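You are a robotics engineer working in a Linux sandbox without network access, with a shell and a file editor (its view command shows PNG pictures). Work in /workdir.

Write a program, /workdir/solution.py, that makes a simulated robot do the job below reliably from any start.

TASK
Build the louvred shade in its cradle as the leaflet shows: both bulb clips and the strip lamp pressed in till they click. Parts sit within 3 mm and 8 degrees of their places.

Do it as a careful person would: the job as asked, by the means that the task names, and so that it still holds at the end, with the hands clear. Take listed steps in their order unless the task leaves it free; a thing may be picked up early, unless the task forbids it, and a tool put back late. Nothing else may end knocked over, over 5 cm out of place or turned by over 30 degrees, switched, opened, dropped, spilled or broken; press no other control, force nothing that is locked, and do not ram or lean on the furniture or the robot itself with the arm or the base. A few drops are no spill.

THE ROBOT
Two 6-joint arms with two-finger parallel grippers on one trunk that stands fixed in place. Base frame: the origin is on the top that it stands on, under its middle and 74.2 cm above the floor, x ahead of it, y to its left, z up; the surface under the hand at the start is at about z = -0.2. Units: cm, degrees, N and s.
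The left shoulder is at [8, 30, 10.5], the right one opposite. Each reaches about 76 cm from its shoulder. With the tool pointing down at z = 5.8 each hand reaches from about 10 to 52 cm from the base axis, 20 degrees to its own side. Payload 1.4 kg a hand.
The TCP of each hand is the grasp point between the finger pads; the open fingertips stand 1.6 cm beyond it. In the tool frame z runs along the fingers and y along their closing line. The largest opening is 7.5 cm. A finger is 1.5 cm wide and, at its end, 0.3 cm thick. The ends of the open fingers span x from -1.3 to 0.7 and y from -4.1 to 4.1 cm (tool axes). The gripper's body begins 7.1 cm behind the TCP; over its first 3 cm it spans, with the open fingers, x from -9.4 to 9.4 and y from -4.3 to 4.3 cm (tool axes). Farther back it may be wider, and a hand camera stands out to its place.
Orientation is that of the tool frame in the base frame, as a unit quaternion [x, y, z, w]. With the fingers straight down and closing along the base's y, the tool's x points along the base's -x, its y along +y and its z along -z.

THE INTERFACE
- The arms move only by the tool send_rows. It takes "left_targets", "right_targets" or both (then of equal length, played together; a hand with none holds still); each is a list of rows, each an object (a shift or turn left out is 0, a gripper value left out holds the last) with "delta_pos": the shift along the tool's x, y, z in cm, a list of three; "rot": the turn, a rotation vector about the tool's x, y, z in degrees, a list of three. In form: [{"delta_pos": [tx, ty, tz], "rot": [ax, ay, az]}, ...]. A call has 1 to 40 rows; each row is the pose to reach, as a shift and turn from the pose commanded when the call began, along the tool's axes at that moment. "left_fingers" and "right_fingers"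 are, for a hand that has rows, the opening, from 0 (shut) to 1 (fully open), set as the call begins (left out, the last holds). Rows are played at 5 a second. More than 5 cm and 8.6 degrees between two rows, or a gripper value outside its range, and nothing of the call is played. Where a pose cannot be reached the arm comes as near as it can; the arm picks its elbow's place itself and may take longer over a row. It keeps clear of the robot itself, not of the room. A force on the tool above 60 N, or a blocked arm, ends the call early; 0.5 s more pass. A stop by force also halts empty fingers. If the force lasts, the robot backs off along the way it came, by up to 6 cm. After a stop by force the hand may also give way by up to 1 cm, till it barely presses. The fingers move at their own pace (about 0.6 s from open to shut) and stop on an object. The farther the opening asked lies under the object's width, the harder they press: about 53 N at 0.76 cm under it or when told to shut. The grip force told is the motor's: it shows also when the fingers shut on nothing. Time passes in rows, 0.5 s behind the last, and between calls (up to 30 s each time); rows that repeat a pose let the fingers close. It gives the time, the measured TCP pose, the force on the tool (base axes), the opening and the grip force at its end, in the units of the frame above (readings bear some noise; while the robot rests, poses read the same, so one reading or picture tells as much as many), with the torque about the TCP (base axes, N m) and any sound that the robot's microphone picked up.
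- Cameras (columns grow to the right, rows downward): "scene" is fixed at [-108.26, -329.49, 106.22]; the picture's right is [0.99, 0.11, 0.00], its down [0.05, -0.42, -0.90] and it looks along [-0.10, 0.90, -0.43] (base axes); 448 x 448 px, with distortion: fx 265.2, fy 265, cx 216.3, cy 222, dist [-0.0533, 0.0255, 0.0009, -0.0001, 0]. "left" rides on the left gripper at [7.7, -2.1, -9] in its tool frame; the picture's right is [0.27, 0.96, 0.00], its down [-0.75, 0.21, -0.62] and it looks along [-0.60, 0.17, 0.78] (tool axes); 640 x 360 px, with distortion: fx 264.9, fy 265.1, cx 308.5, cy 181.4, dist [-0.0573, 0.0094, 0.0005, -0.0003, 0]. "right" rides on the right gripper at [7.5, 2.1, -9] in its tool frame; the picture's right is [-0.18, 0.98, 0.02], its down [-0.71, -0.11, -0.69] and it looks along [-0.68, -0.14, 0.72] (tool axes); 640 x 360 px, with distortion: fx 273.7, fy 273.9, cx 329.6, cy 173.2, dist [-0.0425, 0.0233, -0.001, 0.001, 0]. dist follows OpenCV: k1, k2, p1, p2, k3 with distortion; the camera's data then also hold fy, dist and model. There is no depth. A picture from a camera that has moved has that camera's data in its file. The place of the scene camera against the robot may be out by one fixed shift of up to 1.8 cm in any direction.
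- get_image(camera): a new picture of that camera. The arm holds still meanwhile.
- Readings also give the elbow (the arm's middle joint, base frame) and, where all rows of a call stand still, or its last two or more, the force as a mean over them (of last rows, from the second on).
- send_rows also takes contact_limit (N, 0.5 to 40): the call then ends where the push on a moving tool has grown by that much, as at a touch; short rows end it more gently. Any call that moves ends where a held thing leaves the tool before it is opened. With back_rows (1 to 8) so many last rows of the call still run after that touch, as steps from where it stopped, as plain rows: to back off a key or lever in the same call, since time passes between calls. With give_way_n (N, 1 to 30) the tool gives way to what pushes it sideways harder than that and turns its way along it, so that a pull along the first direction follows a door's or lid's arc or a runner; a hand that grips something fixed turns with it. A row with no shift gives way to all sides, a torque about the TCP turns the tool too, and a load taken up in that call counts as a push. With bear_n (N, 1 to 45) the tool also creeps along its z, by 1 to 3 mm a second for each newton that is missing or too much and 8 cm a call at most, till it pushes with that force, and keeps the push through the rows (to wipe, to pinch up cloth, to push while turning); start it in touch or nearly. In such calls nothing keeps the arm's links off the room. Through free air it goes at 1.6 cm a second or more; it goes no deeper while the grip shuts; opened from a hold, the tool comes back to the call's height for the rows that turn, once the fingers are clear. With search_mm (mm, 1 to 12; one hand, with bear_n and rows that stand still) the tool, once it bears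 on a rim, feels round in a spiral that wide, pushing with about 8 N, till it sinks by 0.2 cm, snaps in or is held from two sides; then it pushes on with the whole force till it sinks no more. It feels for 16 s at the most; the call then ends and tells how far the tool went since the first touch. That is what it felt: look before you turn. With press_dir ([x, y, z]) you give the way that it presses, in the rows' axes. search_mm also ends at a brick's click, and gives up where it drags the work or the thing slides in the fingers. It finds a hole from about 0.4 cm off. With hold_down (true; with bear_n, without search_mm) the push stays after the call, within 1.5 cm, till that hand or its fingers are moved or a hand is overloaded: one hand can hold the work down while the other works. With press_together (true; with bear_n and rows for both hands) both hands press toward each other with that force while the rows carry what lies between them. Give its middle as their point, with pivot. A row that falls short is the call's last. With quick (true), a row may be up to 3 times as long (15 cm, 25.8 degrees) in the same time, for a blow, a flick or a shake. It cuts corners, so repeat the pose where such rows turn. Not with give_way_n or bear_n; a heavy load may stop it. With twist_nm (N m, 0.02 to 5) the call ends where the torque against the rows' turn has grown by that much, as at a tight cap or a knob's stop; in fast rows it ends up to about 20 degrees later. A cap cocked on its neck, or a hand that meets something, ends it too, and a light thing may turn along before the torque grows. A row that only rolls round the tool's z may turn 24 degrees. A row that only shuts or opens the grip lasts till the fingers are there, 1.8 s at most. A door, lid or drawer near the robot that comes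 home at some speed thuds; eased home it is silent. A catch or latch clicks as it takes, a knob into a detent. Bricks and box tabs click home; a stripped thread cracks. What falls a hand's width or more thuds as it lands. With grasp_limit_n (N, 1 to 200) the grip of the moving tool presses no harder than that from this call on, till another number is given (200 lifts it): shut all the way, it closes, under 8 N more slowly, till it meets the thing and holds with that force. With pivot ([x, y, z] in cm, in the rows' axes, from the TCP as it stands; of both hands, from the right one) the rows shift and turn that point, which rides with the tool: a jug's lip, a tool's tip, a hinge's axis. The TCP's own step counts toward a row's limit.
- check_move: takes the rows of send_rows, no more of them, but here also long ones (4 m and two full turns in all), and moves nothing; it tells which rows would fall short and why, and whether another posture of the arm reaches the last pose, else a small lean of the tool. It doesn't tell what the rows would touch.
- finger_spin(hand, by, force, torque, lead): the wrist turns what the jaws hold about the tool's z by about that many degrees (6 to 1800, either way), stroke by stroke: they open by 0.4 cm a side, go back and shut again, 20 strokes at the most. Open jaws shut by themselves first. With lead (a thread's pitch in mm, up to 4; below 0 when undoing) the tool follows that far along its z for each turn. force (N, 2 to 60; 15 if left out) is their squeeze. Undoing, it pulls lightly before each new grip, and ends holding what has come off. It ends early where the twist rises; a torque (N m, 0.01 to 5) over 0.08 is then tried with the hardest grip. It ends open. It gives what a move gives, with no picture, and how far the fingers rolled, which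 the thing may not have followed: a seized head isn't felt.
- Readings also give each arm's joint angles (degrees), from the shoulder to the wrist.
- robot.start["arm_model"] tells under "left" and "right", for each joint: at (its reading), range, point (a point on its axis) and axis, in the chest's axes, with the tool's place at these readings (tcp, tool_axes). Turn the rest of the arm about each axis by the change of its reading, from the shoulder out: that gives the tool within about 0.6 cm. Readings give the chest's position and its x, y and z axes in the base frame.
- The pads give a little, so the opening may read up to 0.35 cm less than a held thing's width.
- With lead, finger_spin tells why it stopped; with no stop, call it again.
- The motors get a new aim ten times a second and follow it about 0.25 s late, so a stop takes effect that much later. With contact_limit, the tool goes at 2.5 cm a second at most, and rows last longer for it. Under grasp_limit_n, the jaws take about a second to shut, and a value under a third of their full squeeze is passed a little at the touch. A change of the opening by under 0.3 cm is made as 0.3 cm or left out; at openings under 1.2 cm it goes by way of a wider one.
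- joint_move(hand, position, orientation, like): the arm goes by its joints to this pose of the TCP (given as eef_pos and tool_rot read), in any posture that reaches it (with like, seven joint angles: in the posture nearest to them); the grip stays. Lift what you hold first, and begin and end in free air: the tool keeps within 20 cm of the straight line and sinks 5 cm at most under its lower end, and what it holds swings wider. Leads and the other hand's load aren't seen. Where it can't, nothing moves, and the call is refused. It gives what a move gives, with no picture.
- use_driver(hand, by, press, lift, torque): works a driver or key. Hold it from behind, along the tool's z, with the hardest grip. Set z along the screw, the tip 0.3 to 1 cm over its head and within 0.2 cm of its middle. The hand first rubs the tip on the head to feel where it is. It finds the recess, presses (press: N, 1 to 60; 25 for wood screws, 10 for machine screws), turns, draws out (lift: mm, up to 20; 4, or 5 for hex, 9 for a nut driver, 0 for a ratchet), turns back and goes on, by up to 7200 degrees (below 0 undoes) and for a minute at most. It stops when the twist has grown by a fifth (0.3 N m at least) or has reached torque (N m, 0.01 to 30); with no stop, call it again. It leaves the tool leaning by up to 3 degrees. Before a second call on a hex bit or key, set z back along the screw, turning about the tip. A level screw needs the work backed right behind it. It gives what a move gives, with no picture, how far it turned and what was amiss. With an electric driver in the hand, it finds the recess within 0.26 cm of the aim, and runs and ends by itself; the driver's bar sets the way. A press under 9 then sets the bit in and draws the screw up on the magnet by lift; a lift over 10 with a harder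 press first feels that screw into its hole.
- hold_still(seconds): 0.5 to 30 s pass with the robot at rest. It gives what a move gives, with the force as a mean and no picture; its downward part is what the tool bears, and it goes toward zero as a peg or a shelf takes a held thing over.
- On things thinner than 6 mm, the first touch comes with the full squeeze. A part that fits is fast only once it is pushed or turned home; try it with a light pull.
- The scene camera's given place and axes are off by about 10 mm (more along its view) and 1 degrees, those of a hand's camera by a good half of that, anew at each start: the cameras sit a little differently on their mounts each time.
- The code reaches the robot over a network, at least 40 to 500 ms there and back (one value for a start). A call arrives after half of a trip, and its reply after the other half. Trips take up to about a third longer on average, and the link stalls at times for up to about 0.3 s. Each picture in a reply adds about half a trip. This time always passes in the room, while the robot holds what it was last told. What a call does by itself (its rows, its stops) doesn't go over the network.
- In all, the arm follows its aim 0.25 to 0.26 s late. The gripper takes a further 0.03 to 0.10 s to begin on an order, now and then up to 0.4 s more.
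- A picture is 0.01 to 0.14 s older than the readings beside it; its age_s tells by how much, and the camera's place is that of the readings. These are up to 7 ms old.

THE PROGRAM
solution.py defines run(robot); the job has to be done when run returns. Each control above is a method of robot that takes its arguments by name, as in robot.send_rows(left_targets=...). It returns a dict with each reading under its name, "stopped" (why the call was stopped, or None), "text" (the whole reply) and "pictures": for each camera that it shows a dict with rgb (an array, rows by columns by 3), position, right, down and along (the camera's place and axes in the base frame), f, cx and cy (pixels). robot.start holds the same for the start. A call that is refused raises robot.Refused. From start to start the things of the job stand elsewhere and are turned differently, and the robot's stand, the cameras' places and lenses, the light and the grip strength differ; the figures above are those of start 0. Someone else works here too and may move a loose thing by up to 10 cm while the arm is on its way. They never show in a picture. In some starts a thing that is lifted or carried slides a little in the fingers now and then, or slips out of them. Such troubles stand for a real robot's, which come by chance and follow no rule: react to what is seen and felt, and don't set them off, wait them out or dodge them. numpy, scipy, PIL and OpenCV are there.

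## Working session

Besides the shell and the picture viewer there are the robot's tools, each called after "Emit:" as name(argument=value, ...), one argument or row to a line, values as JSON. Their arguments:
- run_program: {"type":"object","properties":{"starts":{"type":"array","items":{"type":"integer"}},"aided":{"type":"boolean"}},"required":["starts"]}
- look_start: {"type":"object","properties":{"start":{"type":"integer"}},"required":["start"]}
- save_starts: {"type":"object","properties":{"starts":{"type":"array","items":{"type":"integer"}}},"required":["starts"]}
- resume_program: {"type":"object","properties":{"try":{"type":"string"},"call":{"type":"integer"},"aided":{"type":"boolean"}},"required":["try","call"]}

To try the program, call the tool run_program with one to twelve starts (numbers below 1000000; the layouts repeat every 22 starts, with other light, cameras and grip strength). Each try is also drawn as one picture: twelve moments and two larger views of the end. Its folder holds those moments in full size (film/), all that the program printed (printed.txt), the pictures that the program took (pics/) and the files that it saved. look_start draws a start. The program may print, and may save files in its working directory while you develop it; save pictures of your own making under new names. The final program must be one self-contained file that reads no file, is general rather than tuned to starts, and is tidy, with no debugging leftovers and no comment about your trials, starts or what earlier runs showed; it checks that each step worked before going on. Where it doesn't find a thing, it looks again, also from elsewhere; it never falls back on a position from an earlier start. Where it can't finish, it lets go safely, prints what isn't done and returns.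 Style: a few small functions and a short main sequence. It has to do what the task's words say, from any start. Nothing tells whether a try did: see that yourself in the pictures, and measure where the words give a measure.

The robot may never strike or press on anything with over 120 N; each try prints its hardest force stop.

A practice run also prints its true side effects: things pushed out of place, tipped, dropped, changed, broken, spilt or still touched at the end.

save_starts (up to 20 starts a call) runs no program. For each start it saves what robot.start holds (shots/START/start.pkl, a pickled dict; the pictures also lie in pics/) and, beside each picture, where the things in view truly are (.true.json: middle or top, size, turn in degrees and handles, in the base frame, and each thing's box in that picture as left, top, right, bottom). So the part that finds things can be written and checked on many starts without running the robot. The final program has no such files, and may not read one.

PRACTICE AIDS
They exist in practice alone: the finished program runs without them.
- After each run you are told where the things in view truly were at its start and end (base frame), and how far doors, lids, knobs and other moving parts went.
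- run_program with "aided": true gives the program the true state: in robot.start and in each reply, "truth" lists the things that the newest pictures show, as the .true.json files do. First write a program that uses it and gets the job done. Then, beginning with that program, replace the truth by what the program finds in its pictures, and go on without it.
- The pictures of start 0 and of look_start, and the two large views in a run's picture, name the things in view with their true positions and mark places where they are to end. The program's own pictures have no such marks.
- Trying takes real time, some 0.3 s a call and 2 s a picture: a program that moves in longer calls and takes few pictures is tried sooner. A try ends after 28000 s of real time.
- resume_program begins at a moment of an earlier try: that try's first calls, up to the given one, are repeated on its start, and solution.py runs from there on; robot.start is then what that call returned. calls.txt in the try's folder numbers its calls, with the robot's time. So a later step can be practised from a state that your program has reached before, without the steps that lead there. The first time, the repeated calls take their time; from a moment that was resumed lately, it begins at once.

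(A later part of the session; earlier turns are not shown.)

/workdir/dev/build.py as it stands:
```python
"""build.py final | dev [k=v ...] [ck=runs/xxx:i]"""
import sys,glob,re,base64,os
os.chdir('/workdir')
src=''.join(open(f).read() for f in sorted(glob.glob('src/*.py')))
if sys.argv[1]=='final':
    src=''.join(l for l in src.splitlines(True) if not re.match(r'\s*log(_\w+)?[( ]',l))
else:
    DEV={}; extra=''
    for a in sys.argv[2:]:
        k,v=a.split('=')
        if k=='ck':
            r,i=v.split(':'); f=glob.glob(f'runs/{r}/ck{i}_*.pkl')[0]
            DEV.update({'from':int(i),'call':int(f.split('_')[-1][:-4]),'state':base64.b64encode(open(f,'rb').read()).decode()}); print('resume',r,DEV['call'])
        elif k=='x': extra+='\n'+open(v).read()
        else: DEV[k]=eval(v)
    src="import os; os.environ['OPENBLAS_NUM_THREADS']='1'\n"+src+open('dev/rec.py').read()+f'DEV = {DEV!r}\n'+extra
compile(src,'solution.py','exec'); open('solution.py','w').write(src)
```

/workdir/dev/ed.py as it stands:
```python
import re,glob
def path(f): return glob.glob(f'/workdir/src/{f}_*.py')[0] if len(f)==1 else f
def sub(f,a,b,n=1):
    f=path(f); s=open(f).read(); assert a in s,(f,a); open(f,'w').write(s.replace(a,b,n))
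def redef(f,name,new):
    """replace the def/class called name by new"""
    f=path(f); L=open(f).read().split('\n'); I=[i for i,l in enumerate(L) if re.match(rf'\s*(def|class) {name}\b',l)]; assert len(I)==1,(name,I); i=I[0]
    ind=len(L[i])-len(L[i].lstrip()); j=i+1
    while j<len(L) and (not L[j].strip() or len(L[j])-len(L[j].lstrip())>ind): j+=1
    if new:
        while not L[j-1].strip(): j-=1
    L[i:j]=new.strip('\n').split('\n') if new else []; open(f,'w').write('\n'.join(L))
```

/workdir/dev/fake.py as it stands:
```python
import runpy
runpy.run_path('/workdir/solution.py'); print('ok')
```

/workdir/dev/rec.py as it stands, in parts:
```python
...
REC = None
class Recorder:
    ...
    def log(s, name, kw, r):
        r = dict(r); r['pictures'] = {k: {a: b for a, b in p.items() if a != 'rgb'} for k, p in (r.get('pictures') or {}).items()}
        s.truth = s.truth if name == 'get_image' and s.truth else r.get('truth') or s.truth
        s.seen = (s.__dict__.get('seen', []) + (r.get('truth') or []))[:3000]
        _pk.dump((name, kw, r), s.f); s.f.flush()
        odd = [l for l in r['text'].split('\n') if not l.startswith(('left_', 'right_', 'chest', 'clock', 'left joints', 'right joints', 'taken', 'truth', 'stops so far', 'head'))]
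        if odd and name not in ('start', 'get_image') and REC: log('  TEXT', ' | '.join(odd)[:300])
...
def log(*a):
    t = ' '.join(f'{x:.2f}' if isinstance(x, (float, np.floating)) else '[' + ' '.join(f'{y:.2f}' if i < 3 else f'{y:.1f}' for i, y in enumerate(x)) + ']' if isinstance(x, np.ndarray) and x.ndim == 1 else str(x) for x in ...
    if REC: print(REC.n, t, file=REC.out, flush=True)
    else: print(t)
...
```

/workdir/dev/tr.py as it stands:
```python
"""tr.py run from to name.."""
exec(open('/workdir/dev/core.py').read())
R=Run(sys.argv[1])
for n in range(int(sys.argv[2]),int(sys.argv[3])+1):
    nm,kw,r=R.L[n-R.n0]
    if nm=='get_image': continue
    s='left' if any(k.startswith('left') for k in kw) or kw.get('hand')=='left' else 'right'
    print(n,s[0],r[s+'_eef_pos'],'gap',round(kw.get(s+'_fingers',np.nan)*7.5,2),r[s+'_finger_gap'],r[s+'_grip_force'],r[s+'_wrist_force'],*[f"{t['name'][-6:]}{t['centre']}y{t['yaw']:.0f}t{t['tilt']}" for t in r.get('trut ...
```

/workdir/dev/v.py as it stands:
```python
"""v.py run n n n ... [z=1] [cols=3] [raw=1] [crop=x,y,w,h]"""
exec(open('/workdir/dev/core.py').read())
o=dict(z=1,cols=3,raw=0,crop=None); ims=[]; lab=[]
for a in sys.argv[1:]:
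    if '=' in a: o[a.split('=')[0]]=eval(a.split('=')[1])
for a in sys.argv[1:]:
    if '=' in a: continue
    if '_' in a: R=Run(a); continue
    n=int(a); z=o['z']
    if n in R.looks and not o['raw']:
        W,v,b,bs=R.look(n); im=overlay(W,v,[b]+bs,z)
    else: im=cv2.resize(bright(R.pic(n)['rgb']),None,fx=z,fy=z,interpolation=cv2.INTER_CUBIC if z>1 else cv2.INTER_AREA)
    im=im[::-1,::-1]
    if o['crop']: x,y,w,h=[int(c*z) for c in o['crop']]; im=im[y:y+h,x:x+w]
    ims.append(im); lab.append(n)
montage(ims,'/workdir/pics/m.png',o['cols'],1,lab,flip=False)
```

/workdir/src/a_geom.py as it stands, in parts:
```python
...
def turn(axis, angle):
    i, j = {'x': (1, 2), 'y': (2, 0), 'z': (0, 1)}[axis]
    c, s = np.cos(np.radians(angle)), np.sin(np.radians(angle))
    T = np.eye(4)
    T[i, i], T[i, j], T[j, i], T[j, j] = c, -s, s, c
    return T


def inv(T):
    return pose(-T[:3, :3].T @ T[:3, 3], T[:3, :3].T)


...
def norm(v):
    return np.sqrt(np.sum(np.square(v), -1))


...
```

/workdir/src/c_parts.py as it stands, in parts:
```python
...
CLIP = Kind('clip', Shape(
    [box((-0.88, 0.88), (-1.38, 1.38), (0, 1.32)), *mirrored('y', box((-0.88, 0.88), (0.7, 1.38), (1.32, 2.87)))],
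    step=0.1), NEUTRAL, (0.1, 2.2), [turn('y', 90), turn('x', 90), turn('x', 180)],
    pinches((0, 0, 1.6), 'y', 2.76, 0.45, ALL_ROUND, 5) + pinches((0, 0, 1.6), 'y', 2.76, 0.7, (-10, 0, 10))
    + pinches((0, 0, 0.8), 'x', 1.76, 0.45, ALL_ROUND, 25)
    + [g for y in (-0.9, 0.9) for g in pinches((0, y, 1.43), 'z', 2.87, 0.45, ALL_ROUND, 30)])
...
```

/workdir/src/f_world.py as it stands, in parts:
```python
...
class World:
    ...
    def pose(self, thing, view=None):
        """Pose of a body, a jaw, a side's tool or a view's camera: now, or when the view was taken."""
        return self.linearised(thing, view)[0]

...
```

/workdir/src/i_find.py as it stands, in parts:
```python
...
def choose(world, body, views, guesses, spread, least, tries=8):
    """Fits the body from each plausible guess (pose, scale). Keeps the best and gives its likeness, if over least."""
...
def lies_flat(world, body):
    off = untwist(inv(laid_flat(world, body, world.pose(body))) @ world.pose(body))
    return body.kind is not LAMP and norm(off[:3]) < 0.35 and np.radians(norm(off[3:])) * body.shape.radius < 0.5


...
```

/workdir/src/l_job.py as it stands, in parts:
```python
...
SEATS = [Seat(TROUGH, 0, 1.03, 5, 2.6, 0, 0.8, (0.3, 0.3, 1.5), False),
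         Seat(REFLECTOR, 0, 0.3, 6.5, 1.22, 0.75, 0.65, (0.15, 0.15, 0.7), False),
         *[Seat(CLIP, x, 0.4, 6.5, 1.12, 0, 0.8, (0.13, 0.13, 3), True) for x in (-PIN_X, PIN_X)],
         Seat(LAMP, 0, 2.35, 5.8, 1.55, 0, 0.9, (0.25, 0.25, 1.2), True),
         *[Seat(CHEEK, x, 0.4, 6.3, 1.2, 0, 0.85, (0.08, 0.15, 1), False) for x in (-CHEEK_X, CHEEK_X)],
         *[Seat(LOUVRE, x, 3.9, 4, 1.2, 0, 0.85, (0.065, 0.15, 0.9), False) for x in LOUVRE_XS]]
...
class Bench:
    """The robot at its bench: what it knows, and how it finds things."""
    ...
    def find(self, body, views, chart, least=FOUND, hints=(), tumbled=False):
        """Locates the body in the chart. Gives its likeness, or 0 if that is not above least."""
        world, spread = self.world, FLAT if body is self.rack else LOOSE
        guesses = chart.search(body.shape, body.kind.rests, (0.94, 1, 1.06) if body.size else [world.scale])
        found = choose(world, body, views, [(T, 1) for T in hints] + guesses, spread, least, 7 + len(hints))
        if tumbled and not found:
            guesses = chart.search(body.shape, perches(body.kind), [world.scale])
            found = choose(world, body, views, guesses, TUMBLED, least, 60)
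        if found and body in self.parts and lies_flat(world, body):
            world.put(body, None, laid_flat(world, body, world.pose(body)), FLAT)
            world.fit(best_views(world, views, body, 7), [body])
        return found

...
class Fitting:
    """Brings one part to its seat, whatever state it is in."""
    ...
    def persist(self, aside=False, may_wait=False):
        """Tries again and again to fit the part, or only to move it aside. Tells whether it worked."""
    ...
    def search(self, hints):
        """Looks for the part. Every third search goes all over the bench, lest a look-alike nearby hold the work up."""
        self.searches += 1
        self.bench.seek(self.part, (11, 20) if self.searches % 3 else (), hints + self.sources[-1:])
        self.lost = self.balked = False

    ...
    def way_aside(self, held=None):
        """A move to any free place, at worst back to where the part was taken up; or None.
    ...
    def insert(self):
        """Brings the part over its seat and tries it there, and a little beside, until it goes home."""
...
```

```bash
cd /workdir && python - <<'EOF'
import sys; sys.path.insert(0,'dev')
from ed import *
sub('l','''        if found and body in self.parts and lies_flat(world, body):
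''','''        if found and body.kind is CLIP:    # it looks much the same when turned by quarters
            middle = pose(body.shape.middle * world.scale)
            guesses = [(world.pose(body) @ middle @ turn('x', roll) @ inv(middle), 1) for roll in (90, 180, 270)]
            found = choose(world, body, views, guesses, spread, found) or found
        if found and body in self.parts and lies_flat(world, body):
''')
EOF
cat > dev/x_side.py <<'EOF'
_fit0, _goals0 = Bench.fit, Fitting.goals
def _truthclip(b, part):
    m = b.world.middle(part); T = b.world.pose(part)
    log('BELIEF', m, T[2, :3], 'TRUE', [(t['centre'], t['tilt'], t['foot_top_z']) for t in REC.truth if 'clip' in t['name'] and norm(np.array(t['centre'][:2]) - m[:2]) < 5])
def _fitside(b, kind):
    if kind is CLIP:
        for part, seat, order in zip(b.parts[2:4], SEATS[2:4], ((2,), (3,))):
            f = Fitting(b, part, seat)
            for r in order:
                for tries in range(4):
                    f.goals = lambda s: [(c - 50 * (r == 3), T) for c, T in _goals0(f, s) if T[2, :3] @ CLIP.rests[r][2, :3] > 0.8]
                    if f.way_aside():
                        f.persist(aside=True); _truthclip(b, part); f.search([]); _truthclip(b, part); break
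                    f.goals = lambda s: _goals0(f, s)
                    f.persist(aside=True)
    _fit0(b, kind)
Bench.fit = _fitside
EOF
grep -n "Bench.fit\|Fitting.run\|'to'" dev/rec.py | head; python dev/build.py dev troubles=12 to=4 x=dev/x_side.py && python dev/fake.py 2>&1 | tail -3
```

```text
67:_Bench, _run, _fit = Bench, run, Fitting.run
73:    if i >= DEV.get('to', 99): raise SystemExit('end of the test')
75:Fitting.run = _fitrun
ok
```

Emit:
run_program(
  starts=[161,154,163],
  aided=true,
)

```text
start 161: the program ran to its end; ended at 1767 s after 744 calls; force stops 0; side effects: the hand isn't clear of tr trough; picture: runs/036_start161/film.png
truly, at the start (base frame, cm): slotted trough middle [33.5, 23.7, 2.3], turned -52.0 degrees; brass louvre middle [36.3, -30.4, 1.4], turned -2.0 degrees; brass louvre middle [39.2, -30.5, 1.4], turned -2.0 degrees; brass louvre middle [41.9, -30.6, 1.4], turned -2.0 degrees; brass louvre middle [44.9, -30.6, 1.4], turned -2.0 degrees; brass louvre middle [47.6, -30.7, 1.4], turned -2.0 degrees; walnut end cheek middle [30.6, -30.3, 3.1], turned -2.0 degrees; walnut end cheek middle [50.5, -30.8, 3.1], turned -2.0 degrees; bulb clip middle [45.9, -19.4, 0.5], turned 55.0 degrees; strip lamp middle [49.3, -3.8, 1.7], turned -92.0 degrees; dimmer packet middle [30.8, -42.3, 1.1], turned -40.0 degrees; white spares box inner wall middle [31.0, -54.9, -0.2], turned to 0.0 degrees (shut 90.0, open 0.0); white spares box wall top middle [30.7, -57.6, -0.2], turned to 0.0 degrees (shut 90.0, open 0.0); white spares box left front ear middle [43.5, -61.1, -0.2], turned to -0.0 degrees (shut 90.0, open 0.0); white spares box front wall middle [30.5, -60.3, -0.2], turned to -0.0 degrees (shut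 90.0, open 0.0); leaflet middle [63.6, 3.2, 12.9], turned -90.0 degrees
truly, at the end (base frame, cm): slotted trough middle [37.6, -6.4, 3.4], turned -91.0 degrees; reflector strip middle [37.5, -6.4, 1.7], turned -92.0 degrees; brass louvre middle [33.3, -30.3, 1.4], turned -2.0 degrees; brass louvre middle [36.3, -30.4, 1.4], turned -2.0 degrees; brass louvre middle [39.2, -30.5, 1.4], turned -2.0 degrees; brass louvre middle [41.9, -30.6, 1.4], turned -2.0 degrees; brass louvre middle [44.9, -30.6, 1.4], turned -2.0 degrees; walnut end cheek middle [30.6, -30.3, 3.1], turned -2.0 degrees; walnut end cheek middle [50.5, -30.8, 3.1], turned -2.0 degrees; bulb clip middle [37.9, 4.1, 2.6], turned 89.0 degrees; bulb clip middle [37.3, -16.8, 2.6], turned 89.0 degrees; strip lamp middle [49.3, -3.8, 1.7], turned -92.0 degrees; dimmer packet middle [30.8, -42.3, 1.1], turned -40.0 degrees; leaflet middle [63.6, 3.2, 12.9], turned -90.0 degrees; white spares box inner wall middle [31.0, -54.9, -0.2], turned to 0.0 degrees (shut 90.0, open 0.0); white spares box wall top middle [30.7, -57.6, -0.2], turned to 0.0 degrees (shut 90.0, open 0.0)
truly, parts that move: white spares box inner wall turns from 90 (shut) to 0 (open) degrees: 0 at the start, 0 to 0 on the way, 0 at the end; white spares box wall top turns from 90 (shut) to 0 (open) degrees: 0 at the start, 0 to 0 on the way, 0 at the end; white spares box left front ear turns from 90 (shut) to 0 (open) degrees: -0 at the start, -0 to -0 on the way, -0 at the end; white spares box front wall turns from 90 (shut) to 0 (open) degrees: -0 at the start, -0 to -0 on the way, -0 at the end; white spares box right side turns from 90 (shut) to 0 (open) degrees: 0 at the start, 0 to 0 on the way, 0 at the end; white spares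 box right front ear turns from 90 (shut) to 0 (open) degrees: -0 at the start, -0 to -0 on the way, -0 at the end; white spares box back wall turns from 90 (shut) to 0 (open) degrees: -0 at the start, -0 to -0 on the way, -0 at the end; white spares box left side turns from 90 (shut) to 0 (open) degrees: 0 at the start, 0 to 0 on the way, 0 at the end
clip: the fingers missed it
clip: the fingers missed it
clip: the fingers missed it
clip: the fingers missed it
clip: the fingers missed it
clip: the fingers missed it
clip: the fingers missed it
clip: the fingers missed it
clip: the fingers missed it
clip: the fingers missed it
end of the test

start 154: the program ran to its end; ended at 895 s after 400 calls; force stops 0; side effects: the hand isn't clear of tr trough; picture: runs/036_start154/film.png
truly, at the start (base frame, cm): slotted trough middle [27.1, 20.4, 2.5], turned 53.0 degrees; reflector strip middle [19.5, -10.9, 0.4], turned 101.0 degrees; brass louvre middle [34.6, -26.3, 1.6], turned 5.0 degrees; brass louvre middle [37.6, -26.0, 1.6], turned 5.0 degrees; brass louvre middle [40.6, -25.8, 1.6], turned 5.0 degrees; brass louvre middle [43.5, -25.5, 1.6], turned 5.0 degrees; brass louvre middle [46.4, -25.3, 1.6], turned 5.0 degrees; brass louvre middle [49.2, -25.1, 1.6], turned 5.0 degrees; walnut end cheek middle [31.7, -26.5, 3.4], turned 5.0 degrees; walnut end cheek middle [52.2, -24.8, 3.4], turned 5.0 degrees; bulb clip middle [39.5, -36.1, 0.6], turned 39.0 degrees; strip lamp middle [47.8, 1.9, 1.9], turned -85.0 degrees; dimmer packet middle [29.0, -39.8, 1.1], turned -47.0 degrees; white spares box inner wall middle [41.5, -52.7, -0.1], turned to 0.0 degrees (shut 90.0, open 0.0); white spares box wall top middle [40.6, -55.2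, -0.1], turned to 0.0 degrees (shut 90.0, open 0.0); white spares box right front ear middle [27.6, -52.9, -0.1], turned to -0.0 degrees (shut 90.0, open 0.0)
truly, at the end (base frame, cm): slotted trough middle [36.4, -2.0, 3.7], turned -85.0 degrees; reflector strip middle [36.4, -1.9, 1.9], turned 95.0 degrees; brass louvre middle [34.6, -26.3, 1.6], turned 5.0 degrees; brass louvre middle [37.6, -26.0, 1.6], turned 5.0 degrees; brass louvre middle [40.6, -25.8, 1.6], turned 5.0 degrees; brass louvre middle [43.5, -25.5, 1.6], turned 5.0 degrees; brass louvre middle [46.4, -25.3, 1.6], turned 5.0 degrees; brass louvre middle [49.2, -25.1, 1.6], turned 5.0 degrees; walnut end cheek middle [31.7, -26.5, 3.4], turned 5.0 degrees; walnut end cheek middle [52.2, -24.8, 3.4], turned 5.0 degrees; bulb clip middle [35.6, 8.8, 2.8], turned -85.0 degrees; bulb clip middle [37.3, -12.7, 2.8], turned -85.0 degrees; strip lamp middle [47.8, 1.9, 1.9], turned -85.0 degrees; leaflet middle [61.2, 3.8, 13.0], turned -85.0 degrees; dimmer packet middle [29.0, -39.8, 1.1], turned -47.0 degrees; white spares box inner wall middle [41.5, -52.7, -0.1], turned to 0.0 degrees (shut 90.0, open 0.0)
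truly, parts that move: white spares box inner wall turns from 90 (shut) to 0 (open) degrees: 0 at the start, 0 to 0 on the way, 0 at the end; white spares box wall top turns from 90 (shut) to 0 (open) degrees: 0 at the start, 0 to 0 on the way, 0 at the end; white spares box right front ear turns from 90 (shut) to 0 (open) degrees: -0 at the start, -0 to -0 on the way, -0 at the end; white spares box right side turns from 90 (shut) to 0 (open) degrees: 0 at the start, 0 to 0 on the way, 0 at the end; white spares box front wall turns from 90 (shut) to 0 (open) degrees: -0 at the start, -0 to -0 on the way, -0 at the end; white spares box back wall turns from 90 (shut) to 0 (open) degrees: -0 at the start, -0 to -0 on the way, -0 at the end; white spares box left front ear turns from 90 (shut) to 0 (open) degrees: -0 at the start, -0 to -0 on the way, -0 at the end
reflector: stopped in row 8 (right hand): the held thing left the tool; the commanded pose is now the measured one
clip: it is not where it was
end of the test

start 163: the program ran to its end; ended at 1262 s after 608 calls; force stops 0; side effects: the hand isn't clear of tr trough; picture: runs/036_start163/film.png
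truly, at the start (base frame, cm): slotted trough middle [27.3, 28.7, 2.1], turned -175.0 degrees; reflector strip middle [14.0, 5.4, -0.1], turned -82.0 degrees; brass louvre middle [31.5, -28.3, 1.1], turned 4.0 degrees; brass louvre middle [34.7, -28.0, 1.1], turned 4.0 degrees; brass louvre middle [37.8, -27.8, 1.1], turned 4.0 degrees; brass louvre middle [40.7, -27.7, 1.1], turned 4.0 degrees; brass louvre middle [44.0, -27.4, 1.1], turned 4.0 degrees; brass louvre middle [46.9, -27.3, 1.1], turned 4.0 degrees; walnut end cheek middle [28.5, -28.5, 3.0], turned 4.0 degrees; walnut end cheek middle [50.1, -27.0, 3.0], turned 4.0 degrees; strip lamp middle [45.4, -0.3, 1.5], turned -86.0 degrees; dimmer packet middle [34.9, -43.6, 0.5], turned -2.0 degrees; white spares box inner wall middle [38.5, -53.6, -0.6], turned to 0.0 degrees (shut 90.0, open 0.0); white spares box wall top middle [38.1, -56.3, -0.6], turned to 0.0 degrees (shut 90.0, open 0.0); white spares box front wall middle [37.7, -58.9, -0.6], turned to -0.0 degrees (shut 90.0, open 0.0); leaflet middle [59.0, 0.9, 12.5], turned -85.0 degrees
truly, at the end (base frame, cm): slotted trough middle [34.1, -4.0, 3.3], turned 94.0 degrees; reflector strip middle [34.1, -4.0, 1.5], turned -86.0 degrees; brass louvre middle [31.5, -28.3, 1.1], turned 4.0 degrees; brass louvre middle [34.7, -28.0, 1.1], turned 4.0 degrees; brass louvre middle [37.8, -27.8, 1.1], turned 4.0 degrees; brass louvre middle [40.7, -27.7, 1.1], turned 4.0 degrees; brass louvre middle [44.0, -27.4, 1.1], turned 4.0 degrees; brass louvre middle [46.9, -27.3, 1.1], turned 4.0 degrees; walnut end cheek middle [28.8, -28.4, 3.0], turned 4.0 degrees; walnut end cheek middle [50.1, -27.0, 3.0], turned 4.0 degrees; bulb clip middle [34.8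, -15.3, 2.4], turned 94.0 degrees; bulb clip middle [33.4, 7.4, 2.4], turned -87.0 degrees; strip lamp middle [45.4, -0.3, 1.5], turned -86.0 degrees; leaflet middle [59.0, 0.9, 12.5], turned -85.0 degrees; dimmer packet middle [34.9, -43.6, 0.5], turned -2.0 degrees; white spares box inner wall middle [38.5, -53.6, -0.6], turned to 0.0 degrees (shut 90.0, open 0.0)
truly, parts that move: white spares box inner wall turns from 90 (shut) to 0 (open) degrees: 0 at the start, 0 to 0 on the way, 0 at the end; white spares box wall top turns from 90 (shut) to 0 (open) degrees: 0 at the start, 0 to 0 on the way, 0 at the end; white spares box front wall turns from 90 (shut) to 0 (open) degrees: -0 at the start, -0 to -0 on the way, -0 at the end; white spares box left front ear turns from 90 (shut) to 0 (open) degrees: -0 at the start, -0 to -0 on the way, -0 at the end; white spares box right side turns from 90 (shut) to 0 (open) degrees: 0 at the start, 0 to 0 on the way, 0 at the end; white spares box right front ear turns from 90 (shut) to 0 (open) degrees: -0 at the start, -0 to -0 on the way, -0 at the end; white spares box left side turns from 90 (shut) to 0 (open) degrees: 0 at the start, 0 to 0 on the way, 0 at the end; white spares box back wall turns from 90 (shut) to 0 (open) degrees: -0 at the start, -0 to -0 on the way, -0 at the end
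clip: the fingers missed it
clip: it has slipped out
clip: there is no way to move it
clip: there is no way to move it
clip: there is no way to move it
clip: there is no way to move it
clip: there is no way to move it
clip: there is no way to move it
clip: there is no way to move it
clip: there is no way to move it
clip: there is no way to move it
clip: there is no way to move it
end of the test
```

```bash
cd /workdir && cat dev/l; grep -n -E "plan|BELIEF|TROUBLE|found|grip|seen|trouble" runs/036_start161/log.txt | cut -c1-170 | sed -n '14,110p'
```

```text
#!/bin/bash
# l run from to [grep -v pattern]
awk -v a=$2 -v b=$3 '$1>=a && $1<=b' /workdir/runs/$1/log.txt | grep -v "head pan" | grep -Ev "${4:-XXXX}" | uniq | head -${5:-60} | cut -c1-170 | sed 's/-0\.00/0/g; s/0\.00/0/g; s/-0\.0\b/0/g; s/\b0\.0\b/0/g; s/\b0\./\./g; s/ \[\]//; s/\[0 0 0 0 0 0\]/=/'
81:148 plan 2 right 5.37 5.37 4.62 [20.74 -13.61 0.83 90.7 52.4 -90.7] cpu 70
85:157 plan 2 right 108.55 108.55 4.72 [23.37 -1.51 1.52 89.0 15.7 -15.7] cpu 71
87:159 seen [0.14 -0.00 0.08 0.1 0.0 -0.1]
89:164 grip [0.12 0.28 -0.86 -0.9 0.2 0.1] 2.68 2.72
93:166 plan 2 right 27.06 27.06 4.72 [23.37 -1.51 1.52 89.0 15.7 -15.7] cpu 72
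97:175 BELIEF [22.67 -2.91 1.31] [-0.00 1.00 -0.00] TRUE [([21.8, -2.8, 0.9], 90, [-0.4, 2.3])]
101:193 BELIEF [22.51 -2.68 1.31] [0.00 1.00 -0.00] TRUE [([21.8, -2.8, 0.9], 90, [-0.4, 2.3])]
102:193 plan 2 right 20.76 20.76 4.61 [24.41 -14.87 0.83 -127.3 0.0 127.3] cpu 75
104:195 seen [-0.04 -0.02 0.00 -0.0 -0.0 -0.1]
106:199 grip [-0.09 0.21 -0.05 -0.6 -0.0 0.2] 2.61 2.61
110:201 plan 2 right 11.53 11.53 4.61 [24.41 -14.87 0.83 -127.3 0.0 127.3] cpu 75
114:210 plan 2 right 14.07 14.07 4.62 [24.23 -15.55 0.83 -110.4 29.6 110.4] cpu 77
116:212 seen [-0.01 -0.01 0.01 0.0 -0.0 0.1]
118:216 grip [0.07 0.30 -0.15 -0.4 0.1 -0.3] 2.58 2.62
122:218 plan 2 right 5.57 5.57 4.62 [24.23 -15.55 0.83 -110.4 29.6 110.4] cpu 77
126:227 plan 2 right 55.13 55.13 4.62 [24.09 9.36 2.84 166.5 44.6 -29.4] cpu 78
128:229 seen [0.02 0.05 0.01 0.1 0.0 -0.2]
130:234 grip [0.14 0.08 -0.51 -0.2 0.4 0.2] 3.46 2.62
131:234 TROUBLE the fingers missed it
135:254 plan 2 right 62.41 62.41 4.61 [23.46 -15.10 2.84 -166.5 44.6 29.4] cpu 81
137:256 seen [-0.04 0.01 0.01 0.2 -0.0 0.3]
139:260 grip [-0.14 0.03 -0.15 0.1 -0.3 0.2] 3.44 2.61
140:260 TROUBLE the fingers missed it
144:280 plan 2 right 75.24 75.24 4.61 [24.09 9.36 2.84 166.5 44.6 -29.4] cpu 84
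146:282 seen [-0.04 -0.03 -0.01 0.0 0.0 -0.1]
148:287 grip [0.09 -0.05 -0.30 0.1 0.2 0.2] 3.46 2.61
149:287 TROUBLE the fingers missed it
153:325 plan 2 right 80.60 80.60 4.61 [23.46 -15.10 2.84 -166.5 44.6 29.4] cpu 89
155:327 seen [-0.05 0.04 0.02 0.2 -0.0 0.4]
157:332 grip [0.01 0.16 -0.21 -0.1 0.0 0.5] 3.42 2.61
158:332 TROUBLE the fingers missed it
162:354 plan 2 right 89.84 89.84 4.61 [23.46 -15.10 2.84 -166.5 44.6 29.4] cpu 92
164:356 seen [-0.01 0.01 0.00 0.2 -0.0 0.3]
166:360 grip [-0.00 0.08 -0.17 -0.0 -0.0 0.2] 3.46 2.61
167:360 TROUBLE the fingers missed it
171:382 plan 2 right 94.76 94.76 4.61 [24.09 9.36 2.84 166.5 44.6 -29.4] cpu 96
173:384 seen [-0.01 -0.02 -0.00 -0.0 0.0 0.1]
175:389 grip [0.12 -0.15 -0.27 0.2 0.3 0.1] 3.35 2.61
176:389 TROUBLE the fingers missed it
180:425 plan 2 right 90.45 90.45 4.61 [23.46 -15.10 2.84 -166.5 44.6 29.4] cpu 100
182:427 seen [-0.03 0.02 0.01 0.4 -0.0 0.4]
184:431 grip [-0.03 0.21 -0.17 -0.2 -0.1 0.5] 3.42 2.61
185:431 TROUBLE the fingers missed it
189:451 plan 2 right 108.98 108.98 4.61 [24.09 9.36 2.84 166.5 44.6 -29.4] cpu 103
191:453 seen [-0.02 -0.01 -0.00 0.0 0.0 -0.1]
193:458 grip [0.01 -0.21 -0.26 0.4 0.1 0.2] 3.37 2.61
194:458 TROUBLE the fingers missed it
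198:478 plan 2 right 101.07 101.07 4.61 [23.46 -15.10 2.84 -166.5 44.6 29.4] cpu 106
201:481 seen [-0.03 -0.00 0.02 0.2 -0.0 0.2]
203:485 grip [-0.20 0.04 -0.04 -0.3 -0.1 0.3] 3.45 2.61
204:485 TROUBLE the fingers missed it
208:521 plan 2 right 125.80 125.80 4.61 [24.09 9.36 2.84 166.5 44.6 -29.4] cpu 110
210:523 seen [0.03 -0.01 0.02 -0.0 0.0 0.0]
212:528 grip [0.04 -0.23 -0.23 0.5 -0.1 0.3] 3.38 2.61
213:528 TROUBLE the fingers missed it
217:550 plan 2 right 114.76 114.76 4.61 [23.46 -15.10 2.84 -166.5 44.6 29.4] cpu 113
219:552 seen [0.01 -0.00 0.01 0.0 -0.0 -0.0]
221:557 grip [0.30 -0.10 -0.47 0.1 0.4 0.3] 2.58 2.61
225:559 plan 2 right 30.54 30.54 4.61 [24.09 9.36 2.84 166.5 44.6 -29.4] cpu 114
229:568 BELIEF [23.42 9.20 1.36] [-0.00 0.00 -1.00] TRUE [([22.5, 8.8, 1.0], 180, [-0.4, 2.4])]
233:584 BELIEF [23.16 8.97 1.36] [0.00 -0.00 -1.00] TRUE [([22.5, 8.8, 1.0], 180, [-0.4, 2.4])]
235:584 plan 1 left 98.44 110.50 3.66 [17.62 -8.48 0.45 18.1 -10.5 -59.4] cpu 117
237:587 seen [-0.21 0.10 0.12 -1.0 0.0 -1.7]
239:591 grip [-0.28 -0.08 0.10 -0.6 -0.2 0.1] 1.61 1.66
243:593 plan 1 left 36.75 48.98 3.66 [17.79 -5.43 0.55 22.7 -13.1 -59.0] cpu 117
250:617 plan 2 right 40.24 108.49 4.61 [19.26 -3.43 1.71 -28.7 107.1 20.1] cpu 124
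252:619 seen [-0.01 0.01 -0.00 0.2 0.0 -0.3]
254:623 grip [0.07 0.06 -0.23 0.2 0.1 0.3] 2.64 2.61
258:625 plan 2 right 30.45 101.28 4.61 [16.81 -0.82 1.71 -56.8 98.4 39.8] cpu 125
262:634 plan 1 left 57.31 70.78 4.61 [17.62 -8.48 0.29 26.1 7.0 -148.0] cpu 126
264:637 seen [0.10 0.07 -0.06 -0.4 -0.0 -0.7]
266:641 grip [0.01 -0.06 -0.22 0.2 0.2 -0.2] 2.58 2.61
270:643 plan 1 left 35.02 48.50 4.61 [17.62 -8.48 0.29 26.1 7.0 -148.0] cpu 127
274:652 plan 0 right 13.50 13.50 4.61 [38.11 -16.68 1.50 0.0 -0.1 -91.3] cpu 127
276:655 seen [-0.18 -0.12 -0.00 -0.0 0.0 1.1]
278:659 grip [0.07 0.08 -0.06 -0.1 0.3 0.0] 2.58 2.61
294:677 plan 2 right 34.12 95.46 4.61 [18.71 5.64 1.71 -130.4 34.9 91.3] cpu 130
296:679 seen [-0.19 -0.20 0.16 0.7 0.0 0.9]
298:683 grip [-0.29 0.08 -0.02 -0.6 -0.4 0.4] 2.60 2.61
302:685 plan 2 right 26.80 88.68 4.61 [18.71 5.64 1.71 -130.4 34.9 91.3] cpu 131
306:694 plan 1 left 45.78 63.32 4.61 [20.92 9.60 0.29 20.9 12.1 -118.6] cpu 131
308:697 seen [-0.13 0.01 0.07 0.2 0.0 0.4]
310:702 grip [0.03 0.08 -0.21 -0.1 0.2 0.2] 2.58 2.61
314:704 plan 1 left 28.87 46.39 4.61 [20.92 9.60 0.29 20.9 12.1 -118.6] cpu 132
318:713 plan 0 left 17.63 17.63 4.61 [38.55 4.16 1.50 -0.1 0.1 -91.3] cpu 132
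320:715 seen [-0.03 0.03 0.00 0.0 -0.0 0.1]
322:719 grip [0.10 -0.19 -0.03 0.3 0.3 0.0] 2.58 2.61
```

```bash
cd /workdir && dev/l 036_start161 227 262 'XX' 20; python dev/v.py 036_start161 229 231 256 258 554 559 z=1.6 cols=3 crop=170,90,300,270; python dev/tr.py 036_start161 225 290 clip | head -20
```

```text
227 plan 2 right 55.13 55.13 4.62 [24.09 9.36 2.84 166.5 44.6 -29.4] cpu 78
229   view clip [.47 .43 .40]
229 seen [.02 .05 .01 .1 0 -.2]
231   view clip [.47 .43 .39]
234 grip [.14 .08 -.51 -.2 .4 .2] 3.46 2.62
234 TROUBLE the fingers missed it
237 scan 7 [1.83 3.07 3.70]
254 find clip .48 .38 [23.09 -14.96 .86]
254 find clip .32 .48 [23.12 -14.94 .93]
254 plan 2 right 62.41 62.41 4.61 [23.46 -15.10 2.84 -166.5 44.6 29.4] cpu 81
256   view clip [.49 .43 .39]
256 seen [-.04 .01 .01 .2 0 .3]
258   view clip [.46 .42 .38]
260 grip [-.14 .03 -.15 .1 -.3 .2] 3.44 2.61
260 TROUBLE the fingers missed it
225 r [22.3, -15.9, 5.45] gap nan 3.69 0.1 [-0.5, 0.5, -3.5] b clip[22.4, -15.1, 0.5]y25t90 b clip[21.8, -2.8, 0.9]y180t90
227 r [22.35, -15.87, 5.53] gap 0.0 0.0 42.2 [-0.4, -0.5, -2.4] b clip[22.4, -15.1, 0.5]y25t90 b clip[21.8, -2.8, 0.9]y180t90
228 r [22.96, -16.1, 4.75] gap 4.62 4.63 0.2 [0.9, 1.1, 2.3] b clip[22.4, -15.1, 0.5]y25t90 b clip[21.8, -2.8, 0.9]y180t90
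230 r [22.51, -15.64, 2.95] gap nan 4.63 0.0 [0.1, -1.5, 1.4] b clip[22.4, -15.1, 0.5]y25t90 b clip[21.8, -2.8, 0.9]y180t90
232 r [22.22, -15.56, 1.46] gap nan 4.61 0.1 [1.7, -6.3, 9.4] b clip[22.4, -15.1, 0.5]y25t90 b clip[21.8, -2.8, 0.9]y180t90
233 r [22.23, -15.6, 1.44] gap nan 4.61 0.1 [1.8, -4.7, 9.2] b clip[22.4, -15.1, 0.5]y25t90 b clip[21.8, -2.8, 0.9]y180t90
234 r [22.44, -15.49, 1.39] gap 0.0 3.46 54.5 [1.5, -2.5, 10.2] b clip[22.3, -15.1, 0.5]y-144t90 b clip[21.8, -2.8, 0.9]y180t90
235 r [22.45, -15.55, 1.45] gap nan 3.46 53.7 [0.5, 0.2, 2.0] b clip[22.3, -15.1, 0.5]y-137t90 b clip[21.8, -2.8, 0.9]y180t90
236 r [22.74, -15.36, 1.49] gap 4.56 4.55 0.0 [1.2, 0.5, 1.0] b clip[22.3, -15.1, 0.5]y24t90 b clip[21.8, -2.8, 0.9]y180t90
237 r [23.02, -16.13, 5.34] gap nan 4.56 0.0 [-0.8, 1.5, -2.5] b clip[22.3, -15.1, 0.5]y24t90 b clip[21.8, -2.8, 0.9]y180t90
238 r [23.26, -36.36, 14.82] gap nan 4.56 0.2 [1.0, 2.2, -2.9] b clip[22.3, -15.1, 0.5]y24t90 b clip[21.8, -2.8, 0.9]y180t90
239 r [23.28, -36.4, 14.89] gap 0.0 0.0 41.2 [0.2, 0.6, -2.6] b clip[22.3, -15.1, 0.5]y24t90 b clip[21.8, -2.8, 0.9]y180t90
240 l [20.94, -13.31, 30.71] gap nan 0.0 41.4 [-1.4, 4.2, -3.8] b clip[22.3, -15.1, 0.5]y24t90 b clip[21.8, -2.8, 0.9]y180t90
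242 l [18.62, -11.48, 18.83] gap nan 0.0 41.3 [0.3, 1.3, 0.4] b clip[22.3, -15.1, 0.5]y24t90 b clip[21.8, -2.8, 0.9]y180t90
244 l [23.8, 37.09, 14.95] gap nan 0.0 41.7 [2.0, -0.7, 2.3] b clip[22.3, -15.1, 0.5]y24t90 b clip[21.8, -2.8, 0.9]y180t90
245 r [27.08, -9.22, 27.04] gap nan 0.0 40.4 [0.5, -3.2, -4.1] b clip[22.3, -15.1, 0.5]y24t90 b clip[21.8, -2.8, 0.9]y180t90
247 r [27.22, -21.47, 16.07] gap nan 0.0 40.9 [2.0, 2.8, 2.4] b clip[22.3, -15.1, 0.5]y24t90 b clip[21.8, -2.8, 0.9]y180t90
249 r [30.49, -24.79, 25.41] gap nan 0.0 40.9 [-2.4, -0.9, -3.2] b clip[22.3, -15.1, 0.5]y24t90 b clip[21.8, -2.8, 0.9]y180t90
251 r [23.57, -23.26, 17.65] gap nan 0.0 40.5 [2.1, 0.2, 2.5] b clip[22.3, -15.1, 0.5]y24t90 b clip[21.8, -2.8, 0.9]y180t90
253 r [19.01, -13.58, 14.46] gap nan 0.0 40.5 [1.1, -1.2, 2.4] b clip[22.3, -15.1, 0.5]y24t90 b clip[21.8, -2.8, 0.9]y180t90
```

View /workdir/pics/m.png

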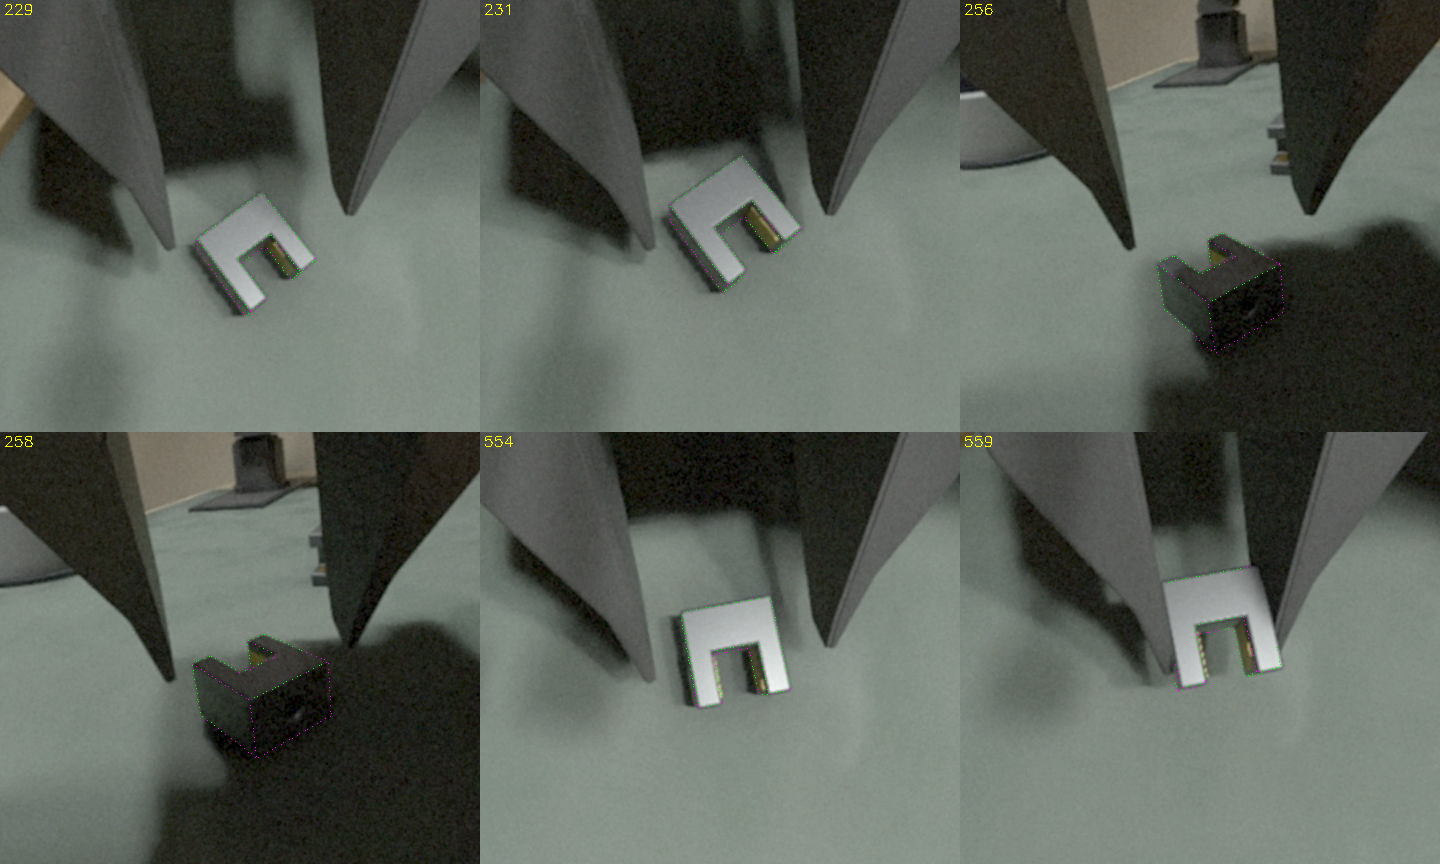

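```bash
cd /workdir && grep -n -E "plan|BELIEF|TROUBLE|find|grip|trouble" runs/036_start163/log.txt | cut -c1-150 | sed -n '22,90p'
```

```text
47:103 grip [0.21 0.12 -0.08 -0.0 0.2 0.2] 4.94 5.13
59:130 plan 2 right 124.58 124.58 4.16 [10.71 -6.96 1.65 9.4 107.2 97.5] cpu 62
64:137 grip [0.12 0.12 -0.17 -0.4 0.5 -0.5] 3.74 2.96
65:137 TROUBLE the fingers missed it
68:153 find clip 0.50 0.38 [24.70 -36.13 0.66]
69:153 find clip 0.34 0.50 [24.68 -36.14 0.63]
70:153 plan 2 right 151.19 151.19 3.65 [16.66 -11.89 1.65 34.2 93.9 76.6] cpu 66
75:160 grip [-2.31 1.21 -0.48 -2.3 -4.9 1.7] 2.73 2.95
77:161 TROUBLE it has slipped out
80:179 find clip 0.47 0.38 [28.87 -36.42 0.62]
81:179 find clip 0.30 0.47 [28.88 -36.46 0.56]
82:179 TROUBLE there is no way to move it
84:207 find clip 0.43 0.27 [28.82 -36.40 0.80]
85:207 find clip 0.26 0.43 [28.75 -36.46 0.77]
86:207 TROUBLE there is no way to move it
88:221 find clip 0.43 0.38 [28.82 -36.40 0.83]
89:221 find clip 0.25 0.43 [28.83 -36.41 0.91]
90:221 TROUBLE there is no way to move it
92:235 find clip 0.43 0.38 [28.83 -36.39 0.90]
93:235 find clip 0.25 0.43 [28.84 -36.42 0.99]
94:235 TROUBLE there is no way to move it
96:266 find clip 0.46 0.27 [28.80 -36.41 0.77]
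97:266 find clip 0.29 0.46 [28.76 -36.47 0.74]
98:266 TROUBLE there is no way to move it
100:280 find clip 0.45 0.38 [28.85 -36.34 0.95]
101:280 find clip 0.29 0.45 [28.85 -36.36 0.96]
102:280 TROUBLE there is no way to move it
104:294 find clip 0.44 0.38 [28.85 -36.34 0.95]
105:294 find clip 0.28 0.44 [28.85 -36.35 0.97]
106:294 TROUBLE there is no way to move it
108:322 find clip 0.46 0.27 [28.83 -36.34 0.78]
109:322 find clip 0.31 0.46 [28.83 -36.36 0.78]
110:322 TROUBLE there is no way to move it
112:336 find clip 0.48 0.38 [28.86 -36.41 0.80]
113:336 find clip 0.28 0.48 [28.85 -36.43 0.79]
114:336 TROUBLE there is no way to move it
116:351 find clip 0.48 0.38 [28.86 -36.39 0.79]
117:351 find clip 0.28 0.48 [28.85 -36.41 0.77]
118:351 TROUBLE there is no way to move it
120:381 find clip 0.51 0.27 [28.84 -36.42 0.80]
121:381 find clip 0.31 0.51 [28.75 -36.50 0.81]
122:381 BELIEF [28.83 -36.37 0.90] [-1.00 -0.00 0.00] TRUE [([30.0, -36.4, 0.1], 90, [-0.8, 1.1])]
124:395 find clip 0.49 0.38 [28.82 -36.35 0.73]
125:395 find clip 0.31 0.49 [28.78 -36.40 0.62]
126:395 BELIEF [28.85 -36.38 0.90] [-1.00 0.00 -0.00] TRUE [([30.0, -36.4, 0.1], 90, [-0.8, 1.1])]
127:395 plan 2 right 57.36 57.36 4.95 [14.70 -9.89 0.90 -69.3 69.3 69.3] cpu 108
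131:401 grip [0.11 -0.12 -0.00 0.5 0.3 0.3] 2.91 2.95
135:403 plan 2 right 7.92 7.92 4.95 [14.70 -9.89 0.90 -69.3 69.3 69.3] cpu 109
139:412 plan 2 right 65.16 65.16 4.83 [18.70 -17.57 3.08 -145.6 84.0 25.7] cpu 110
143:418 grip [-0.03 0.04 0.04 0.0 -0.2 0.2] 2.81 2.83
147:420 plan 2 right 39.69 39.69 4.83 [18.70 -17.57 3.08 -145.6 84.0 25.7] cpu 110
151:429 BELIEF [18.63 -16.50 1.46] [-0.00 0.00 -1.00] TRUE [([20.3, -16.2, 0.7], 180, [-0.8, 2.2])]
153:445 find clip 0.51 0.38 [18.72 -16.28 1.32]
154:445 find clip 0.41 0.51 [18.73 -16.28 1.30]
155:445 BELIEF [18.72 -16.26 1.47] [-0.00 0.00 -1.00] TRUE [([20.3, -16.2, 0.7], 180, [-0.8, 2.2])]
157:445 plan 2 right 44.45 97.81 4.83 [18.38 -9.36 1.86 -108.6 62.7 76.0] cpu 118
161:452 grip [0.26 -0.20 -0.37 0.4 0.3 0.2] 2.81 2.83
165:454 plan 2 right 26.21 79.66 4.83 [18.38 -9.36 1.86 -108.6 62.7 76.0] cpu 119
169:463 plan 1 left 39.10 52.49 4.83 [11.93 -8.54 0.16 13.1 3.5 -149.5] cpu 119
173:470 grip [-0.33 -0.05 -0.03 0.1 -0.8 0.1] 2.81 2.83
177:472 plan 1 left 33.21 46.62 4.83 [11.93 -8.54 0.16 13.1 3.5 -149.5] cpu 120
183:494 find clip 0.54 0.38 [13.72 -7.80 0.52]
184:494 find clip 0.33 0.54 [13.73 -7.84 0.41]
185:494 plan 1 left 70.54 83.04 4.83 [17.44 -7.73 0.31 10.5 18.1 -59.4] cpu 123
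189:502 grip [0.06 -0.29 -0.46 0.8 0.1 0.0] 2.81 2.83
193:504 plan 1 left 37.90 50.46 4.83 [17.44 -7.73 0.31 10.5 18.1 -59.4] cpu 123
198:513 plan 0 left 12.29 12.29 4.83 [31.44 7.38 1.62 -0.0 -0.2 -85.3] cpu 124
202:519 grip [0.10 0.07 -0.03 -0.1 0.5 -0.2] 2.81 2.83
218:540 plan 2 right 63.68 119.88 3.53 [18.42 -9.44 0.90 -90.7 52.4 90.7] cpu 127
```

```bash
cd /workdir && dev/l 036_start161 584 617 'scan' 30; python dev/tr.py 036_start161 590 603 clip | cut -c1-120; dev/l 036_start163 463 494 scan 30;  python dev/tr.py 036_start163 470 482 clip | cut -c1-150
```

```text
584 find clip .55 .38 [23.16 8.98 1.36]
584 find clip .51 .55 [23.16 8.97 1.34]
584 BELIEF [23.16 8.97 1.36] [0 0 -1.00] TRUE [([22.5, 8.8, 1.0], 180, [-.4, 2.4])]
584 === 2 clip cpu 116
584 plan 1 left 98.44 110.50 3.66 [17.62 -8.48 .45 18.1 -10.5 -59.4] cpu 117
587   view clip [.44 .46 .41]
587 seen [-.21 .10 .12 -1.0 0 -1.7]
589   view clip [.39 .39 .36]
591 grip [-.28 -.08 .10 -.6 -.2 .1] 1.61 1.66
592 load .87
593   view clip [.12 .37 .34]
593 in hand [-.03 .03 -.04 -.3 -.1 .5]
593 plan 1 left 36.75 48.98 3.66 [17.79 -5.43 .55 22.7 -13.1 -59.0] cpu 117
595   view clip [.32 .31 .30]
595 in hand =
601   view clip [.14 .10 .16]
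617 find clip .52 .38 [17.80 -4.90 1.29]
617 find clip .43 .52 [17.80 -4.90 1.29]
617 plan 2 right 40.24 108.49 4.61 [19.26 -3.43 1.71 -28.7 107.1 20.1] cpu 124
590 l [21.98, -2.9, 1.55] gap nan 3.7 0.0 [1.2, 1.0, 2.4] b clip[22.5, 8.8, 1.0]y-150t180 b clip[21.8, -2.8, 0.9]y180t90
591 l [22.04, -3.0, 1.53] gap 0.0 1.61 54.1 [0.2, -0.5, 4.0] b clip[22.5, 8.8, 1.0]y-150t180 b clip[21.9, -2.8, 1.0]y-17
592 l [22.35, -3.06, 4.57] gap nan 1.61 53.6 [-1.3, 0.1, -3.0] b clip[22.5, 8.8, 1.0]y-150t180 b clip[22.0, -3.0, 3.9]y-
594 l [18.04, -5.32, 4.38] gap nan 1.61 53.7 [-2.7, 1.8, 0.7] b clip[22.5, 8.8, 1.0]y-150t180 b clip[16.6, -6.1, 4.5]y-5
596 l [17.65, -5.12, 2.36] gap nan 1.61 54.5 [1.4, 0.2, 1.6] b clip[22.5, 8.8, 1.0]y-150t180 b clip[16.4, -5.8, 2.5]y-60
597 l [17.77, -4.94, 1.56] gap nan 1.61 54.0 [-0.9, 0.2, 4.9] b clip[22.5, 8.8, 1.0]y-150t180 b clip[16.3, -5.7, 1.7]y-6
598 l [17.58, -4.95, 1.65] gap nan 1.61 53.9 [-0.2, 1.3, 0.6] b clip[22.5, 8.8, 1.0]y-150t180 b clip[16.3, -5.7, 1.7]y-6
599 l [17.56, -4.9, 1.66] gap 2.71 2.71 0.0 [-1.6, 1.5, 0.2] b clip[22.5, 8.8, 1.0]y-150t180 b clip[17.0, -5.2, 1.0]y-53
600 l [18.83, -4.29, 5.22] gap nan 2.71 0.1 [-0.3, 0.0, -3.2] b clip[22.5, 8.8, 1.0]y-150t180 b clip[17.1, -5.2, 1.0]y-5
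602 l [18.88, -4.28, 5.39] gap 0.0 0.0 40.6 [0.1, -0.8, -2.6] b clip[22.5, 8.8, 1.0]y-150t180 b clip[17.1, -5.2, 1.0]y-5
603 l [16.47, -7.3, 19.37] gap nan 0.0 40.7 [1.9, -3.7, 2.3] b clip[22.5, 8.8, 1.0]y-150t180 b clip[17.1, -5.2, 1.0]y-58
463 plan 1 left 39.10 52.49 4.83 [11.93 -8.54 .16 13.1 3.5 -149.5] cpu 119
466   view clip [.57 .55 .51]
466 seen [-.05 .22 .04 0 0 0]
468   view clip [.63 .60 .56]
470 grip [-.33 -.05 -.03 .1 -.8 .1] 2.81 2.83
471 load .92
472   view clip [.53 .54 .54]
472 in hand [.01 0 -.03 .1 .2 -.1]
472 plan 1 left 33.21 46.62 4.83 [11.93 -8.54 .16 13.1 3.5 -149.5] cpu 120
472 route 8 -.09
474   view clip [.24 .42 .44]
474 in hand [-.18 .04 .30 0 -1.7 0]
480   view clip [.07 .06 .03]
494 find clip .54 .38 [13.72 -7.80 .52]
494 find clip .33 .54 [13.73 -7.84 .41]
494 plan 1 left 70.54 83.04 4.83 [17.44 -7.73 .31 10.5 18.1 -59.4] cpu 123
470 l [17.77, -9.76, 3.19] gap 0.0 2.81 59.9 [-1.0, 1.4, 2.9] b clip[30.0, -36.4, 0.1]y70t90 b clip[19.3, -7.4, 0.1]y-157t90
471 l [17.9, -9.7, 6.62] gap nan 2.81 59.8 [-1.1, 0.7, -3.3] b clip[30.0, -36.4, 0.1]y70t90 b clip[19.3, -7.4, 3.4]y118t90
473 l [12.63, -10.13, 4.96] gap nan 2.81 60.0 [-2.1, 4.7, 0.5] b clip[30.0, -36.4, 0.1]y70t90 b clip[13.6, -8.7, 4.1]y29t10
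475 l [12.8, -9.95, 3.42] gap nan 2.81 60.0 [0.5, 0.3, 1.8] b clip[13.6, -8.6, 2.6]y29t8
476 l [12.88, -9.75, 2.23] gap nan 2.81 60.2 [-0.4, 0.1, 1.6] b clip[13.7, -8.5, 1.4]y29t9
477 l [12.88, -9.84, 2.25] gap nan 2.81 60.0 [2.8, -2.5, 0.0] b clip[13.7, -8.4, 1.4]y29t9
478 l [12.88, -9.85, 2.25] gap 3.91 3.9 0.0 [1.5, -3.1, 0.6] b clip[15.4, -7.3, 0.1]y-149t90
479 l [14.18, -8.96, 5.61] gap nan 3.9 0.1 [-0.4, -0.5, -3.6] b clip[15.4, -7.3, 0.1]y-149t90
481 l [14.21, -8.98, 5.77] gap 0.0 0.0 45.3 [1.0, -2.0, -3.0] b clip[15.4, -7.3, 0.1]y-149t90
482 l [15.86, -14.97, 34.41] gap nan 0.0 45.1 [1.2, -0.6, -0.2] b clip[15.4, -7.3, 0.1]y-149t90
```

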